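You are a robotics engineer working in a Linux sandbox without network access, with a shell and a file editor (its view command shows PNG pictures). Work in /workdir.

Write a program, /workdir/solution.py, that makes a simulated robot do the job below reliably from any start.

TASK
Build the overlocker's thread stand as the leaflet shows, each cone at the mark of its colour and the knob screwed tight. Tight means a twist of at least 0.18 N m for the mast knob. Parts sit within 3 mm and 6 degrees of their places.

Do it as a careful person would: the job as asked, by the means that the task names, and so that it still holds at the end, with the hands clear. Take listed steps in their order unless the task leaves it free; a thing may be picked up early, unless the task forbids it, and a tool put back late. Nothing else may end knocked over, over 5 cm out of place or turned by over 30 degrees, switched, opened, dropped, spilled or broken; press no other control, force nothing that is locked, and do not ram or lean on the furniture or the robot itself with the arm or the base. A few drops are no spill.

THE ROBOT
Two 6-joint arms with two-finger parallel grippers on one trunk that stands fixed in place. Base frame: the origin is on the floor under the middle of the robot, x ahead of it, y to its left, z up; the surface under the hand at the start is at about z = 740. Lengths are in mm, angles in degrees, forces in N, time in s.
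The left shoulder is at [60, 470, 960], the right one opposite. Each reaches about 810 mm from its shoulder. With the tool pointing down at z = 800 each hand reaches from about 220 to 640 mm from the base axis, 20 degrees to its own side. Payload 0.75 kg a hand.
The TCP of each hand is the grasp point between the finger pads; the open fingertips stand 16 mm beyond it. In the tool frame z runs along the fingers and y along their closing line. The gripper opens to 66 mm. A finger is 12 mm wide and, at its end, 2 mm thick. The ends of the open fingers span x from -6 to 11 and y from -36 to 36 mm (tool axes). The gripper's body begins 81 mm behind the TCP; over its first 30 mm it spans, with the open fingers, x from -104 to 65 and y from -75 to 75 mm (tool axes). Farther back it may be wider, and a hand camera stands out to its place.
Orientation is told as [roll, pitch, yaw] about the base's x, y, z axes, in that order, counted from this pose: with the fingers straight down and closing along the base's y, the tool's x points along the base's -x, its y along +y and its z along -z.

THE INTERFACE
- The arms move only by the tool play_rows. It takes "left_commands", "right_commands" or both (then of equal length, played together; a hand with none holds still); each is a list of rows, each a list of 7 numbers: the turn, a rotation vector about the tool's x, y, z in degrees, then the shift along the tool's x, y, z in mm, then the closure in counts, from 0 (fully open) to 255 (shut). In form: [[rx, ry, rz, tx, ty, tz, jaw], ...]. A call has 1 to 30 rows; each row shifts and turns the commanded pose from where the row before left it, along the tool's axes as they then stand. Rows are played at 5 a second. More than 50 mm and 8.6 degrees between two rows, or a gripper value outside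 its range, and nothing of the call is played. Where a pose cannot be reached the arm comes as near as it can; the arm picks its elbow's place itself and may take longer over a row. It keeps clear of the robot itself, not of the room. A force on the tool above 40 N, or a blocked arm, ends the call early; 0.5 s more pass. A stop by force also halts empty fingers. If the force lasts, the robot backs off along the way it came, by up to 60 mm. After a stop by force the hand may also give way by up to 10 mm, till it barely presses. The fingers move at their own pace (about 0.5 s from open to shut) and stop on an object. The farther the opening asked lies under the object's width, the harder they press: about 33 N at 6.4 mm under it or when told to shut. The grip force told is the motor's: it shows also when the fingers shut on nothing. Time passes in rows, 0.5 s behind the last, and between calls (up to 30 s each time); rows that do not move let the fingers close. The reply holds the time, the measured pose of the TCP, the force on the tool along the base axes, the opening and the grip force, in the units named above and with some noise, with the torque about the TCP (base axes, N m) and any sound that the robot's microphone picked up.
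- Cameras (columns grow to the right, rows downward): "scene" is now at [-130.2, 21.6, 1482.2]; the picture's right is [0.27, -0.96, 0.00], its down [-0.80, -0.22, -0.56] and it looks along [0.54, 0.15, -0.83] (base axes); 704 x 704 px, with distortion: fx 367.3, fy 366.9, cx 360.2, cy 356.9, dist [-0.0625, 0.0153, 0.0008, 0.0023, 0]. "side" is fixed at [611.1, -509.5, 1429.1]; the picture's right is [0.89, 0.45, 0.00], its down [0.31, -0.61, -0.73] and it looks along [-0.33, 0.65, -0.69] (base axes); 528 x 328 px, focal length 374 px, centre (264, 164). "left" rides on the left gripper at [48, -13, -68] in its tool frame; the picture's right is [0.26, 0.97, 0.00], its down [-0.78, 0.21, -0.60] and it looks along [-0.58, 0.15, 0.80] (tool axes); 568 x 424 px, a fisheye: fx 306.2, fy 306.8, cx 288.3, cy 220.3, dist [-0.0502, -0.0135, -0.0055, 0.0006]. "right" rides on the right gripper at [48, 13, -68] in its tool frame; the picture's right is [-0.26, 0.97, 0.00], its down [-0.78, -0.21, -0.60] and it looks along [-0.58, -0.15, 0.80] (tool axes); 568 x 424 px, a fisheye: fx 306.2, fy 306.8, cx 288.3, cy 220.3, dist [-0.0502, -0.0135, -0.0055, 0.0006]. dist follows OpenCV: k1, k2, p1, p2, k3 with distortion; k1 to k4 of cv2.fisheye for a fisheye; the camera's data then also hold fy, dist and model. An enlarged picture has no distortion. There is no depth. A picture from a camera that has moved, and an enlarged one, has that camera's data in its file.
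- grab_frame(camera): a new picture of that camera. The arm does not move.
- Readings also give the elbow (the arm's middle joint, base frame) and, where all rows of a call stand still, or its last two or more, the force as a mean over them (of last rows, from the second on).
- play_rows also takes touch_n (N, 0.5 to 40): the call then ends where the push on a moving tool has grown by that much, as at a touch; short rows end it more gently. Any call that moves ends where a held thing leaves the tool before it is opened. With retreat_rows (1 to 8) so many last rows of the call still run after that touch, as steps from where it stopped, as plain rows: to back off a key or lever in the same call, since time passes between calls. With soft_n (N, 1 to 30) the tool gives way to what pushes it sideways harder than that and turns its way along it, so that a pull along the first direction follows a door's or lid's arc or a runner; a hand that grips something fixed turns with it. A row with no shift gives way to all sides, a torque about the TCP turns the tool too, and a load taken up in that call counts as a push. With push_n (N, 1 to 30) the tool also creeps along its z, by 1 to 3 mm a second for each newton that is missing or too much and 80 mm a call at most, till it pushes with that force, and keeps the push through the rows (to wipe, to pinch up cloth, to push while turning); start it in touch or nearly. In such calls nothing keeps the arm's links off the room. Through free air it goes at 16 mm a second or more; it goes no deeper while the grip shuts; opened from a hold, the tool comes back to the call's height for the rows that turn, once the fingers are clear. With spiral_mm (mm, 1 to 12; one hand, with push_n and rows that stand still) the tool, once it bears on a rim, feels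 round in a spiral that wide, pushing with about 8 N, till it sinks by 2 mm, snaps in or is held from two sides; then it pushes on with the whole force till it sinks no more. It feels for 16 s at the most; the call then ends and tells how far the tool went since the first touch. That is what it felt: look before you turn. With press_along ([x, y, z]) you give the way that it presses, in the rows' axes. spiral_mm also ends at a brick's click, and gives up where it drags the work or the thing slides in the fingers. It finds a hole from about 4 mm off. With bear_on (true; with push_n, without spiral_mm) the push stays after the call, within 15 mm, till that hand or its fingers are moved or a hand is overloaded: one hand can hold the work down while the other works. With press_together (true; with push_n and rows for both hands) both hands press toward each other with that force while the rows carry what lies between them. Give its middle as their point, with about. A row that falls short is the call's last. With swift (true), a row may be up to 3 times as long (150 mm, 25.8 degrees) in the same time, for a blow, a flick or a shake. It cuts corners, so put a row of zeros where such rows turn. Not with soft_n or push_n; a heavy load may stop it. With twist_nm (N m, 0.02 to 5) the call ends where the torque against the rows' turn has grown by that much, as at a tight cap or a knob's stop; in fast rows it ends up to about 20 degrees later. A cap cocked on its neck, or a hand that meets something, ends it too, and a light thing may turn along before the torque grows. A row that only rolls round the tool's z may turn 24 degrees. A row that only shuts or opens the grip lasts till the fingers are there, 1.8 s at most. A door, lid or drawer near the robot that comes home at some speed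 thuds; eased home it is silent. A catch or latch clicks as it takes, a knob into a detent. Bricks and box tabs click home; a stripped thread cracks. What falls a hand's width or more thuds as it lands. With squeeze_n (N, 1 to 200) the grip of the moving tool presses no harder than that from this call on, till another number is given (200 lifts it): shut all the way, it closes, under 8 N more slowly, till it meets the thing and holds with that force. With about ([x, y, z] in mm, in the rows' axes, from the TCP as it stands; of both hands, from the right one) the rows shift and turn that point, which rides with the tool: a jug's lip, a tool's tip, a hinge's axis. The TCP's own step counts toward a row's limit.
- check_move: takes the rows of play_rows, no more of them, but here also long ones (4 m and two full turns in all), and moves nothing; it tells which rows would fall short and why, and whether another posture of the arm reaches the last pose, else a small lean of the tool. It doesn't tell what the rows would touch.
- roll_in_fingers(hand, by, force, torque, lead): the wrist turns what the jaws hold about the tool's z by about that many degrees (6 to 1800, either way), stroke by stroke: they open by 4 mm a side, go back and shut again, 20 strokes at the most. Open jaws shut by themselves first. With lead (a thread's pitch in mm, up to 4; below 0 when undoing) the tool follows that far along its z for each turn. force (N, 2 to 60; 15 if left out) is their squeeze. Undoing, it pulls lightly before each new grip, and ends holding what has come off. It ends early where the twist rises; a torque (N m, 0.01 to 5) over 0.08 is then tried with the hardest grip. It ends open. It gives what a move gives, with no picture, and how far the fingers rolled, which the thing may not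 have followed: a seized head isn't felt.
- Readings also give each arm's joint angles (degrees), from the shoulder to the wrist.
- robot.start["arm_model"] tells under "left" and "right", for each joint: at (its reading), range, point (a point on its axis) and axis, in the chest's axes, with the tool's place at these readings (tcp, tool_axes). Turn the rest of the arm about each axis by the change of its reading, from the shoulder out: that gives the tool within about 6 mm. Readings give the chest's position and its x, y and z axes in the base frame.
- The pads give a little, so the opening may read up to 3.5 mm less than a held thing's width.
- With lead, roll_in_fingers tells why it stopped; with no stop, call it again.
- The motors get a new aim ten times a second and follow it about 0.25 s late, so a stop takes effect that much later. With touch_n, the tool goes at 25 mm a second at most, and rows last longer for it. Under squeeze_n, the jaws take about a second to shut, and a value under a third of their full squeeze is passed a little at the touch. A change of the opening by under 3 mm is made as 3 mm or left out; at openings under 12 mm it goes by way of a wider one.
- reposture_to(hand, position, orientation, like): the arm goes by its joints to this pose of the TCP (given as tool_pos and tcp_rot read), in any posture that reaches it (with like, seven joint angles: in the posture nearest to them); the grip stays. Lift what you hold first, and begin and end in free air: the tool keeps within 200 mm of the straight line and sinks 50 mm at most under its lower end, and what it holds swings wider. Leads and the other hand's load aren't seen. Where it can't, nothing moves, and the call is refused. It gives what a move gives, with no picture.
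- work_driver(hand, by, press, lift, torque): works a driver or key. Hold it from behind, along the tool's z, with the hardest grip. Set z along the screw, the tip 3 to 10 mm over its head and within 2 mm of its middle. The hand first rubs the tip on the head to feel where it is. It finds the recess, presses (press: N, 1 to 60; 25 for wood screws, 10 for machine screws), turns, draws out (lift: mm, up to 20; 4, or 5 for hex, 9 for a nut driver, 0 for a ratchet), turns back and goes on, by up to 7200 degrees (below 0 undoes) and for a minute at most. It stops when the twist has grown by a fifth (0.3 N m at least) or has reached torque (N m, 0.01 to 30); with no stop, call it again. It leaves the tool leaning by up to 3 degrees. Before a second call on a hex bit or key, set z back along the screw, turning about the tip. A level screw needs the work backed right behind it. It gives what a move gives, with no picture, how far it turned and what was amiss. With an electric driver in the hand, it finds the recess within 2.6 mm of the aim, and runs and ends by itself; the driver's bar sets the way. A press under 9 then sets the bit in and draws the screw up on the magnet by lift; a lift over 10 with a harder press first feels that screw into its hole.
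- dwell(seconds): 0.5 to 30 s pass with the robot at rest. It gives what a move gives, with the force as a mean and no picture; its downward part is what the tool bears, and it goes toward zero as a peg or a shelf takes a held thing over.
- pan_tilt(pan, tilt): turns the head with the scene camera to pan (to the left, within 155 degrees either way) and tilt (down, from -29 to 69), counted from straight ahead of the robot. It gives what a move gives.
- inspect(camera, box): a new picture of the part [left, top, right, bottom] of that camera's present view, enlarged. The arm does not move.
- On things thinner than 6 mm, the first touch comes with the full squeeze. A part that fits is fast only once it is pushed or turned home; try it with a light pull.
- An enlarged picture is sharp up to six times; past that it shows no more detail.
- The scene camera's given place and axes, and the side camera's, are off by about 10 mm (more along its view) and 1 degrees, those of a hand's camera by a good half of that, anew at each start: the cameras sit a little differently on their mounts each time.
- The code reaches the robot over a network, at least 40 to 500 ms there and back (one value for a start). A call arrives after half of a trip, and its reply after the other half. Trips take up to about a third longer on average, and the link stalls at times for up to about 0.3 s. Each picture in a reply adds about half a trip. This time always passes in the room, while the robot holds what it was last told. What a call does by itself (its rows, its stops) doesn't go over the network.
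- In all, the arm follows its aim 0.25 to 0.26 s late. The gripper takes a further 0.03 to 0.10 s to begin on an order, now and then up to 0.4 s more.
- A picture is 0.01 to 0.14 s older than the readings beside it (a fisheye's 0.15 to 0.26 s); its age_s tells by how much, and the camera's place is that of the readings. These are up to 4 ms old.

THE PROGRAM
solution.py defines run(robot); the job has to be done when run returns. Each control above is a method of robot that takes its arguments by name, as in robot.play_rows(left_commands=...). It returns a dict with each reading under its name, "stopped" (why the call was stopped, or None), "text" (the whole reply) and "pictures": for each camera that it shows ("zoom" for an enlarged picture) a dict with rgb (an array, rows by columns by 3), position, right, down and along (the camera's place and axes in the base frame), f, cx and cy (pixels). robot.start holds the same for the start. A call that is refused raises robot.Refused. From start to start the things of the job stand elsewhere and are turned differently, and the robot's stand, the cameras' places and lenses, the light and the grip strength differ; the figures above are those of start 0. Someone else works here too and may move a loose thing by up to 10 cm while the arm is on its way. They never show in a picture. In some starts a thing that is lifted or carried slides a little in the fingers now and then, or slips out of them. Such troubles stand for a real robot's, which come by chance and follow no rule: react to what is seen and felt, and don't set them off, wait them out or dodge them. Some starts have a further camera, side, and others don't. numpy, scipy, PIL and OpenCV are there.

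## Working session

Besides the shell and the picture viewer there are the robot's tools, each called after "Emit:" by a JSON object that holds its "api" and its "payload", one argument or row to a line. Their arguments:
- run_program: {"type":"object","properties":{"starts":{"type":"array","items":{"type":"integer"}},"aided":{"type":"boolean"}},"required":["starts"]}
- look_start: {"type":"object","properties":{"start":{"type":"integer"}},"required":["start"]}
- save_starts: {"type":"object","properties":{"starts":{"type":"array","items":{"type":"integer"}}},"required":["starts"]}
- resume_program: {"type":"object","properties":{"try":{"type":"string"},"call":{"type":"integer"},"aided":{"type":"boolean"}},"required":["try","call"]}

Start 0 reads:
time: 0.0
left_tool_pos: [359.9, 213.3, 1063.2]
left_tcp_rot: [0.3, 0.5, -0.1]
left_force: [-0.4, 0.2, 0.0]
left_ft_torque: [-0.01, -0.04, 0.01]
left_gripper_width: 65.9
left_finger_force: 0.2
left_joint angles: [40.5, 7.2, 0.0, 80.4, 0.1, 93.0, 40.4]
left_elbow: [134.0, 407.1, 1249.9]
right_tool_pos: [272.8, -98.5, 1073.4]
right_tcp_rot: [-0.5, 0.3, 0.0]
right_force: [0.4, 0.3, 0.3]
right_ft_torque: [-0.04, 0.02, -0.01]
right_gripper_width: 65.9
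right_finger_force: 0.0
right_joint angles: [60.2, 14.5, 0.0, 68.3, 0.0, 97.8, 60.1]
right_elbow: [125.9, -355.1, 1235.9]
chest position: [-0.0, -0.1, 960.2]
chest axes: [[1.0, -0.0002, 0.0], [0.0002, 1.0, 0.0], [0.0, 0.0, 1.0]]
head pan, tilt: [15.7, 55.8]
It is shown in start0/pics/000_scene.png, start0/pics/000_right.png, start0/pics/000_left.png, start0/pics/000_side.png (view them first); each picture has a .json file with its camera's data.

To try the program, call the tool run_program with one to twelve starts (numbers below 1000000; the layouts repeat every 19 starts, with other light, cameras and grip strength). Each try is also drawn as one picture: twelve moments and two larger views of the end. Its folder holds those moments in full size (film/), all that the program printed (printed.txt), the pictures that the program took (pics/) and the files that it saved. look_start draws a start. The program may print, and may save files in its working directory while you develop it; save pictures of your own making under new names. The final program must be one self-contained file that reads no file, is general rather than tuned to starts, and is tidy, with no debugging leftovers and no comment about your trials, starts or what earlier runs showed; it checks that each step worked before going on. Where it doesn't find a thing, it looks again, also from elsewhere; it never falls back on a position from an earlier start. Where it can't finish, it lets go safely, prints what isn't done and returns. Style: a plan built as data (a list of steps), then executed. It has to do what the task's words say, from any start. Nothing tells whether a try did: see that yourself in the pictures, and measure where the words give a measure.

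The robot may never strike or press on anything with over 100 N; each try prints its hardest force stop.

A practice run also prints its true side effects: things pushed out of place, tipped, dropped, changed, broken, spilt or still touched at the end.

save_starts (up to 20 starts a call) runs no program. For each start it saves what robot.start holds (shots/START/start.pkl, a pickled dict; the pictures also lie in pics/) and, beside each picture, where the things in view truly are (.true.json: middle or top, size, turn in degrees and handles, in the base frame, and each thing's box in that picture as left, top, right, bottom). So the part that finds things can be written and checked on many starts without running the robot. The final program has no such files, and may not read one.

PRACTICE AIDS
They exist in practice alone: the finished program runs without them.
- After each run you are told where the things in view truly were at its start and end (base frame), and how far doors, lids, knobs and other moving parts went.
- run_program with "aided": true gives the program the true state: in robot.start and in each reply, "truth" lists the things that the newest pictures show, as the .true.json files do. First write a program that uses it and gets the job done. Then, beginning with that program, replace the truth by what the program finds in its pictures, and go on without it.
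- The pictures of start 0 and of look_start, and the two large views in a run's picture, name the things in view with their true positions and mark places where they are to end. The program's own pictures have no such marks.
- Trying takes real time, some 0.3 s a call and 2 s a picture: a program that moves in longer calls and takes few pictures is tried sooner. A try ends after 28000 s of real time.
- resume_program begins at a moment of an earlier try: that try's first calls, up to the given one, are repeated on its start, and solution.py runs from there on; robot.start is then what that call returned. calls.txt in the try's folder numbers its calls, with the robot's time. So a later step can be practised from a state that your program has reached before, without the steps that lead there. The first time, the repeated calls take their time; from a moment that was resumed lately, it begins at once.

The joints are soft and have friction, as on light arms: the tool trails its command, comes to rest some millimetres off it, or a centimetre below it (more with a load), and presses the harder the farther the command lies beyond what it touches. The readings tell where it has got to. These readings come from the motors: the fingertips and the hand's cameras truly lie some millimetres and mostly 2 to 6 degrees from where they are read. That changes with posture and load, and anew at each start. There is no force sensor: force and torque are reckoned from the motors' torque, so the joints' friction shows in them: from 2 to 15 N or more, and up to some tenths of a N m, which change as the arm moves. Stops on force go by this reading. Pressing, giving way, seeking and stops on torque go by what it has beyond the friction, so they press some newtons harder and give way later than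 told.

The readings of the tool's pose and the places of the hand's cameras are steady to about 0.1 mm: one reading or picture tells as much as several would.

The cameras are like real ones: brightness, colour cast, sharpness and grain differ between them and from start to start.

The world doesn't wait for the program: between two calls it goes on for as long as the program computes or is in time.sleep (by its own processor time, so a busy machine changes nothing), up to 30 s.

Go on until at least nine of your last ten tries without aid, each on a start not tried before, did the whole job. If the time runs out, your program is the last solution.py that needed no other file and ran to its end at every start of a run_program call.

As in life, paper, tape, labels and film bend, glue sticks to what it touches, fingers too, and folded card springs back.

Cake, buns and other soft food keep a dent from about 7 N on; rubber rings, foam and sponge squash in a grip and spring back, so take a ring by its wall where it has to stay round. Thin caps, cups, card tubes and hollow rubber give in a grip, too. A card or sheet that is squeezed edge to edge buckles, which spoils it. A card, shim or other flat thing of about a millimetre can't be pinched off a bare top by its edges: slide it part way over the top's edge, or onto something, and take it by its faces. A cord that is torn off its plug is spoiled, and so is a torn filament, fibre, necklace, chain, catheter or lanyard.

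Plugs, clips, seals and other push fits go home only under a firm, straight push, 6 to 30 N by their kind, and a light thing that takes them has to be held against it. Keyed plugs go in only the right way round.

```bash
cd /workdir; ls -laR . | head -50; cat start0/pics/*.json; nproc; free -g; python3 -V
```

```text
.:
total 16
drwxr-xr-x  4 agent agent 4096 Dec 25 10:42 .
drwxr-xr-x 22 root  root  4096 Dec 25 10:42 ..
drwxr-xr-x  2 agent agent 4096 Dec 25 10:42 pics
drwxr-xr-x  3 agent agent 4096 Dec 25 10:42 start0

./pics:
total 8
drwxr-xr-x 2 agent agent 4096 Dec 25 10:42 .
drwxr-xr-x 4 agent agent 4096 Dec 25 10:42 ..

./start0:
total 12
drwxr-xr-x 3 agent agent 4096 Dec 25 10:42 .
drwxr-xr-x 4 agent agent 4096 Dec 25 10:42 ..
drwxr-xr-x 2 agent agent 4096 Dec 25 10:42 pics

./start0/pics:
total 1568
drwxr-xr-x 2 agent agent   4096 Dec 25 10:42 .
drwxr-xr-x 3 agent agent   4096 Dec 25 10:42 ..
-rw-r--r-- 1 agent agent    274 Jan  1  1970 000_left.json
-rw-r--r-- 1 agent agent 349053 Jan  1  1970 000_left.png
-rw-r--r-- 1 agent agent    275 Jan  1  1970 000_right.json
-rw-r--r-- 1 agent agent 315584 Jan  1  1970 000_right.png
-rw-r--r-- 1 agent agent    272 Jan  1  1970 000_scene.json
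-rw-r--r-- 1 agent agent 644989 Jan  1  1970 000_scene.png
-rw-r--r-- 1 agent agent    196 Jan  1  1970 000_side.json
-rw-r--r-- 1 agent agent 261510 Jan  1  1970 000_side.png
{"position": [312.7, 200.3, 1131.2], "right": [-0.2562, 0.9666, 0.0076], "down": [0.7805, 0.2022, 0.5915], "along": [0.5702, 0.1575, -0.8062], "f": 306.2, "cx": 288.3, "cy": 220.3, "fy": 306.8, "dist": [-0.0502, -0.0135, -0.0055, 0.0006], "model": "fisheye", "age_s": 0.192}{"position": [226.0, -85.5, 1140.8], "right": [0.2547, 0.967, -0.0101], "down": [0.7791, -0.1989, 0.5944], "along": [0.5728, -0.1593, -0.8041], "f": 306.2, "cx": 288.3, "cy": 220.3, "fy": 306.8, "dist": [-0.0502, -0.0135, -0.0055, 0.0006], "model": "fisheye", "age_s": 0.239}{"position": [-130.2, 21.6, 1482.2], "right": [0.2696, -0.963, 0.0], "down": [-0.7965, -0.223, -0.5621], "along": [0.5413, 0.1515, -0.8271], "f": 367.3, "cx": 360.2, "cy": 356.9, "fy": 366.9, "dist": [-0.0625, 0.0153, 0.0008, 0.0023, 0], "model": "radial", "age_s": 0.028}{"position": [611.1, -509.5, 1429.1], "right": [0.8909, 0.4541, 0.0], "down": [0.3116, -0.6113, -0.7275], "along": [-0.3304, 0.6482, -0.6861], "f": 374.5, "cx": 264.0, "cy": 164.0, "age_s": 0.029}2
               total        used        free      shared  buff/cache   available
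Mem:               3           0           3           0           0           3
Swap:              0           0           0
Python 3.13.15
```

View /workdir/start0/pics/000_scene.png

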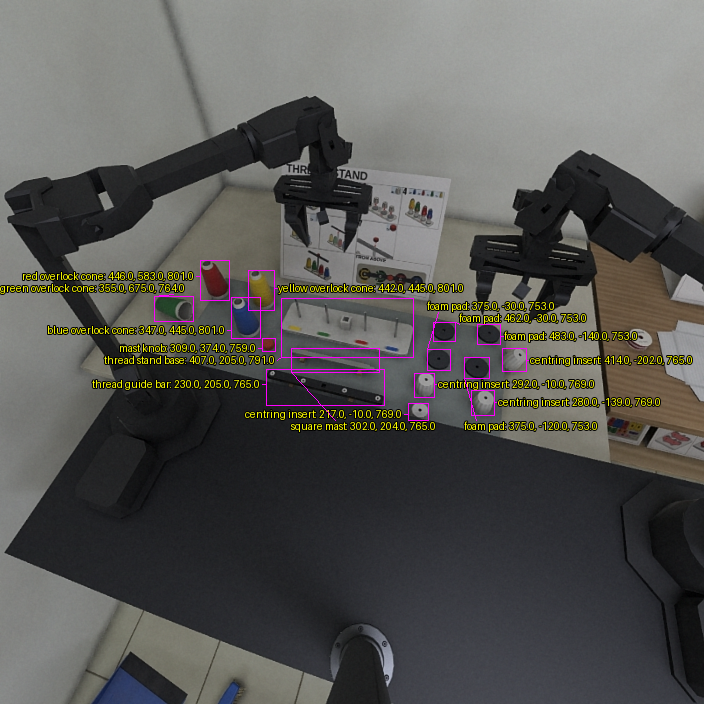

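View /workdir/start0/pics/000_right.png

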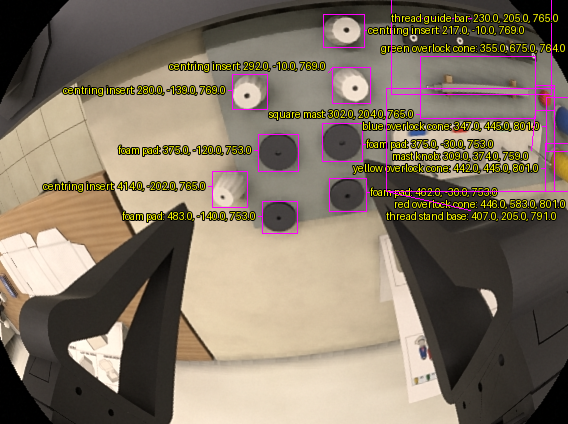

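View /workdir/start0/pics/000_left.png

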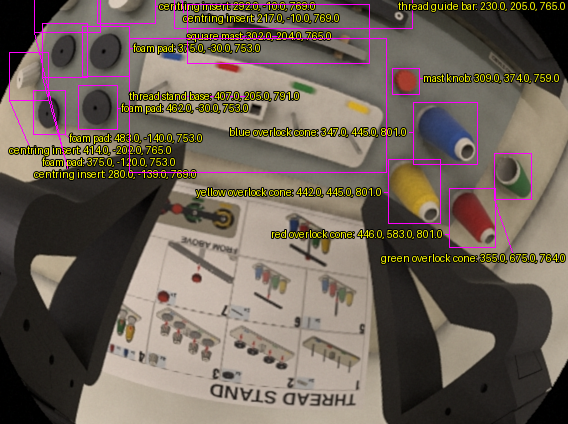

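View /workdir/start0/pics/000_side.png

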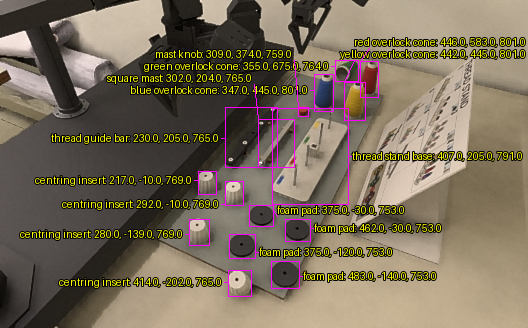

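Emit:
{"api": "save_starts", "payload": {
  "starts": [0,1,2,3,4,5,6,7,8,9,10,11,12,13,14,15,16,17,18]
}}

```text
shots/0: start.pkl, pics/000_scene.true.json, pics/000_right.true.json, pics/000_left.true.json, pics/000_side.true.json
shots/1: start.pkl, pics/000_scene.true.json, pics/000_right.true.json, pics/000_left.true.json, pics/000_side.true.json
shots/2: start.pkl, pics/000_scene.true.json, pics/000_right.true.json, pics/000_left.true.json, pics/000_side.true.json
shots/3: start.pkl, pics/000_scene.true.json, pics/000_right.true.json, pics/000_left.true.json, pics/000_side.true.json
shots/4: start.pkl, pics/000_scene.true.json, pics/000_right.true.json, pics/000_left.true.json, pics/000_side.true.json
shots/5: start.pkl, pics/000_scene.true.json, pics/000_right.true.json, pics/000_left.true.json, pics/000_side.true.json
shots/6: start.pkl, pics/000_scene.true.json, pics/000_right.true.json, pics/000_left.true.json, pics/000_side.true.json
shots/7: start.pkl, pics/000_scene.true.json, pics/000_right.true.json, pics/000_left.true.json, pics/000_side.true.json
shots/8: start.pkl, pics/000_scene.true.json, pics/000_right.true.json, pics/000_left.true.json, pics/000_side.true.json
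shots/9: start.pkl, pics/000_scene.true.json, pics/000_right.true.json, pics/000_left.true.json, pics/000_side.true.json
shots/10: start.pkl, pics/000_scene.true.json, pics/000_right.true.json, pics/000_left.true.json, pics/000_side.true.json
shots/11: start.pkl, pics/000_scene.true.json, pics/000_right.true.json, pics/000_left.true.json, pics/000_side.true.json
shots/12: start.pkl, pics/000_scene.true.json, pics/000_right.true.json, pics/000_left.true.json, pics/000_side.true.json
shots/13: start.pkl, pics/000_scene.true.json, pics/000_right.true.json, pics/000_left.true.json, pics/000_side.true.json
shots/14: start.pkl, pics/000_scene.true.json, pics/000_right.true.json, pics/000_left.true.json, pics/000_side.true.json
shots/15: start.pkl, pics/000_scene.true.json, pics/000_right.true.json, pics/000_left.true.json, pics/000_side.true.json
shots/16: start.pkl, pics/000_scene.true.json, pics/000_right.true.json, pics/000_left.true.json, pics/000_side.true.json
shots/17: start.pkl, pics/000_scene.true.json, pics/000_right.true.json, pics/000_left.true.json, pics/000_side.true.json
shots/18: start.pkl, pics/000_scene.true.json, pics/000_right.true.json, pics/000_left.true.json, pics/000_side.true.json
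```

```bash
cd /workdir; ls shots shots/0 shots/0/pics; cat shots/0/pics/*scene.true.json; python3 -c "
import pickle
d=pickle.load(open('shots/0/start.pkl','rb'))
for k,v in d.items():
    if k=='pictures':
        for c,p in v.items(): print(c,{a:(b if a!='rgb' else b.shape) for a,b in p.items()})
    else: print(k,':',v)
"; python3 -c "import cv2,scipy,numpy;print(cv2.__version__,scipy.__version__,numpy.__version__)"; pip list 2>/dev/null
```

```text
shots:
0
1
10
11
12
13
14
15
16
17
18
2
3
4
5
6
7
8
9

shots/0:
pics
start.pkl

shots/0/pics:
000_left.json
000_left.png
000_left.true.json
000_right.json
000_right.png
000_right.true.json
000_scene.json
000_scene.png
000_scene.true.json
000_side.json
000_side.png
000_side.true.json
{"time_s": 0.0, "things": [{"name": "foam pad", "centre": [462.0, -30.0, 753.0], "size": [54.0, 54.0, 9.0], "yaw": -90.0, "tilt": 0, "foot_top_z": [749.0, 758.0], "box": [433, 322, 455, 341]}, {"name": "centring insert", "centre": [292.0, -10.0, 769.0], "size": [43.0, 43.0, 40.0], "yaw": -90.0, "tilt": 0, "foot_top_z": [749.0, 789.0], "box": [414, 373, 434, 397]}, {"name": "yellow overlock cone", "centre": [442.0, 445.0, 801.0], "size": [57.0, 57.0, 105.0], "yaw": -90.0, "tilt": 0, "foot_top_z": [749.0, 854.0], "box": [248, 270, 274, 310]}, {"name": "foam pad", "centre": [483.0, -140.0, 753.0], "size": [54.0, 54.0, 9.0], "yaw": 6.0, "tilt": 0, "foot_top_z": [749.0, 758.0], "box": [477, 324, 500, 344]}, {"name": "centring insert", "centre": [414.0, -202.0, 765.0], "size": [43.0, 43.0, 40.0], "yaw": -104.0, "tilt": 16, "foot_top_z": [739.0, 791.0], "box": [502, 348, 526, 371]}, {"name": "green overlock cone", "centre": [355.0, 675.0, 764.0], "size": [57.0, 57.0, 105.0], "yaw": 173.0, "tilt": 96, "foot_top_z": [723.0, 805.0], "box": [154, 296,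 193, 321]}, {"name": "foam pad", "centre": [375.0, -30.0, 753.0], "size": [54.0, 54.0, 9.0], "yaw": -90.0, "tilt": 0, "foot_top_z": [749.0, 758.0], "box": [427, 349, 450, 370]}, {"name": "centring insert", "centre": [217.0, -10.0, 769.0], "size": [43.0, 43.0, 40.0], "yaw": -90.0, "tilt": 0, "foot_top_z": [749.0, 789.0], "box": [408, 403, 428, 420]}, {"name": "red overlock cone", "centre": [446.0, 583.0, 801.0], "size": [57.0, 57.0, 105.0], "yaw": 79.0, "tilt": 0, "foot_top_z": [749.0, 854.0], "box": [200, 260, 229, 300]}, {"name": "foam pad", "centre": [375.0, -120.0, 753.0], "size": [54.0, 54.0, 9.0], "yaw": -90.0, "tilt": 0, "foot_top_z": [749.0, 758.0], "box": [464, 357, 489, 378]}, {"name": "centring insert", "centre": [280.0, -139.0, 769.0], "size": [43.0, 43.0, 40.0], "yaw": -130.0, "tilt": 0, "foot_top_z": [749.0, 789.0], "box": [471, 390, 494, 415]}, {"name": "blue overlock cone", "centre": [347.0, 445.0, 801.0], "size": [57.0, 57.0, 105.0], "yaw": -90.0, "tilt": 0, "foot_top_z": [749.0, 854.0], "box": [231, 297, 260, 338]}, {"name": "square mast", "centre": [302.0, 204.0, 765.0], "size": [12.0, 12.0, 213.0], "yaw": 177.0, "tilt": 90, "foot_top_z": [759.0, 771.0], "box": [291, 348, 379, 372]}, {"name": "thread guide bar", "centre": [230.0, 205.0, 765.0], "size": [270.0, 20.0, 12.0], "yaw": -90.0, "tilt": 0, "foot_top_z": [759.0, 771.0], "box": [266, 369, 384, 405]}, {"name": "mast knob", "centre": [309.0, 374.0, 759.0], "size": [30.0, 30.0, 20.0], "yaw": 54.0, "tilt": 0, "foot_top_z": [749.0, 769.0], "box": [262, 338, 275, 351]}, {"name": "thread stand base", "centre": [407.0, 205.0, 791.0], "size": [324.0, 94.0, 84.0], "yaw": -90.0, "tilt": 0, "foot_top_z": [749.0, 833.0], "box": [281, 298, 413, 357]}]}stopped : None
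text : time: 0.0
left_tool_pos: [359.9, 213.3, 1063.2]
left_tcp_rot: [0.3, 0.5, -0.1]
left_force: [-0.4, 0.2, 0.0]
left_ft_torque: [-0.01, -0.04, 0.01]
left_gripper_width: 65.9
left_finger_force: 0.2
left_joint angles: [40.5, 7.2, 0.0, 80.4, 0.1, 93.0, 40.4]
left_elbow: [134.0, 407.1, 1249.9]
right_tool_pos: [272.8, -98.5, 1073.4]
right_tcp_rot: [-0.5, 0.3, 0.0]
right_force: [0.4, 0.3, 0.3]
right_ft_torque: [-0.04, 0.02, -0.01]
right_gripper_width: 65.9
right_finger_force: 0.0
right_joint angles: [60.2, 14.5, 0.0, 68.3, 0.0, 97.8, 60.1]
right_elbow: [125.9, -355.1, 1235.9]
chest position: [-0.0, -0.1, 960.2]
chest axes: [[1.0, -0.0002, 0.0], [0.0002, 1.0, 0.0], [0.0, 0.0, 1.0]]
head pan, tilt: [15.7, 55.8]
time : 0.0
left_tool_pos : [359.9, 213.3, 1063.2]
left_tcp_rot : [0.3, 0.5, -0.1]
left_force : [-0.4, 0.2, 0.0]
left_ft_torque : [-0.01, -0.04, 0.01]
left_gripper_width : 65.9
left_finger_force : 0.2
left_joint angles : [40.5, 7.2, 0.0, 80.4, 0.1, 93.0, 40.4]
left_elbow : [134.0, 407.1, 1249.9]
right_tool_pos : [272.8, -98.5, 1073.4]
right_tcp_rot : [-0.5, 0.3, 0.0]
right_force : [0.4, 0.3, 0.3]
right_ft_torque : [-0.04, 0.02, -0.01]
right_gripper_width : 65.9
right_finger_force : 0.0
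right_joint angles : [60.2, 14.5, 0.0, 68.3, 0.0, 97.8, 60.1]
right_elbow : [125.9, -355.1, 1235.9]
chest position : [-0.0, -0.1, 960.2]
chest axes : [[1.0, -0.0002, 0.0], [0.0002, 1.0, 0.0], [0.0, 0.0, 1.0]]
head pan, tilt : [15.7, 55.8]
scene {'position': array([-130.2,   21.6, 1482.2]), 'right': array([ 0.2696, -0.963 ,  0.    ]), 'down': array([-0.7965, -0.223 , -0.5621]), 'along': array([ 0.5413,  0.1515, -0.8271]), 'f': 367.3, 'cx': 360.2, 'cy': 356.9, 'fy': 366.9, 'dist': array([-0.0625,  0.0153,  0.0008,  0.0023,  0.    ]), 'model': 'radial', 'age_s': 0.028, 'rgb': (704, 704, 3)}
right {'position': array([ 226. ,  -85.5, 1140.8]), 'right': array([ 0.2547,  0.967 , -0.0101]), 'down': array([ 0.7791, -0.1989,  0.5944]), 'along': array([ 0.5728, -0.1593, -0.8041]), 'f': 306.2, 'cx': 288.3, 'cy': 220.3, 'fy': 306.8, 'dist': array([-0.0502, -0.0135, -0.0055,  0.0006]), 'model': 'fisheye', 'age_s': 0.239, 'rgb': (424, 568, 3)}
left {'position': array([ 312.7,  200.3, 1131.2]), 'right': array([-0.2562,  0.9666,  0.0076]), 'down': array([0.7805, 0.2022, 0.5915]), 'along': array([ 0.5702,  0.1575, -0.8062]), 'f': 306.2, 'cx': 288.3, 'cy': 220.3, 'fy': 306.8, 'dist': array([-0.0502, -0.0135, -0.0055,  0.0006]), 'model': 'fisheye', 'age_s': 0.192, 'rgb': (424, 568, 3)}
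side {'position': array([ 611.1, -509.5, 1429.1]), 'right': array([0.8909, 0.4541, 0.    ]), 'down': array([ 0.3116, -0.6113, -0.7275]), 'along': array([-0.3304,  0.6482, -0.6861]), 'f': 374.5, 'cx': 264.0, 'cy': 164.0, 'age_s': 0.029, 'rgb': (328, 528, 3)}
arm_model : {'left': {'at': [40.51, 7.21, 0.0, 80.37, 0.08, 93.03, 40.42], 'range': [[-175.0, 175.0], [-104.0, 70.0], [0.0, 0.0], [2.0, 178.0], [-175.0, 175.0], [-105.0, 126.0], [-175.0, 175.0]], 'point': [[60.0, 470.0, -48.0], [60.0, 470.0, 0.0], [60.0, 470.0, 0.0], [133.6, 407.2, 290.1], [285.5, 277.3, 298.6], [361.4, 212.4, 302.8], [360.5, 213.1, 198.1]], 'axis': [[0.0, 0.0, -1.0], [0.6496, 0.7603, 0.0], [0.0, 0.0, 0.0], [0.6496, 0.7603, 0.0], [-0.7596, 0.649, -0.0422], [0.6497, 0.7602, -0.0013], [0.009, -0.0059, 0.9999]], 'slides': [False, False, False, False, False, False, False], 'tcp': [359.7, 213.6, 103.1], 'tool_axes': [[-1.0, 0.001, 0.0082], [0.001, 1.0, 0.0059], [-0.0082, 0.0059, -0.9999]]}, 'right': {'at': [60.17, 14.49, 0.0, 68.31, 0.04, 97.82, 60.11], 'range': [[-175.0, 175.0], [-104.0, 70.0], [0.0, 0.0], [2.0, 178.0], [-175.0, 175.0], [-105.0, 126.0], [-175.0, 175.0]], 'point': [[60.0, -470.0, -48.1], [60.0, -470.0, 0.0], [60.0, -470.0, 0.0], [126.0, -354.9, 275.5], [224.7, -182.7, 300.6], [274.1, -96.7, 313.1], [273.5, -97.6, 208.4]], 'axis': [[0.0, 0.0, 1.0], [-0.8675, 0.4975, 0.0], [0.0, 0.0, 0.0], [-0.8675, 0.4975, 0.0], [0.4935, 0.8607, 0.1252], [-0.8675, 0.4974, 0.0007], [-0.006, -0.0091, -0.9999]], 'slides': [False, False, False, False, False, False, False], 'tcp': [273.0, -98.5, 113.4], 'tool_axes': [[-1.0, -0.0003, 0.0052], [-0.0003, 1.0, -0.0091], [-0.0052, -0.0091, -0.9999]]}}
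4.12.0 1.16.1 2.3.5
```

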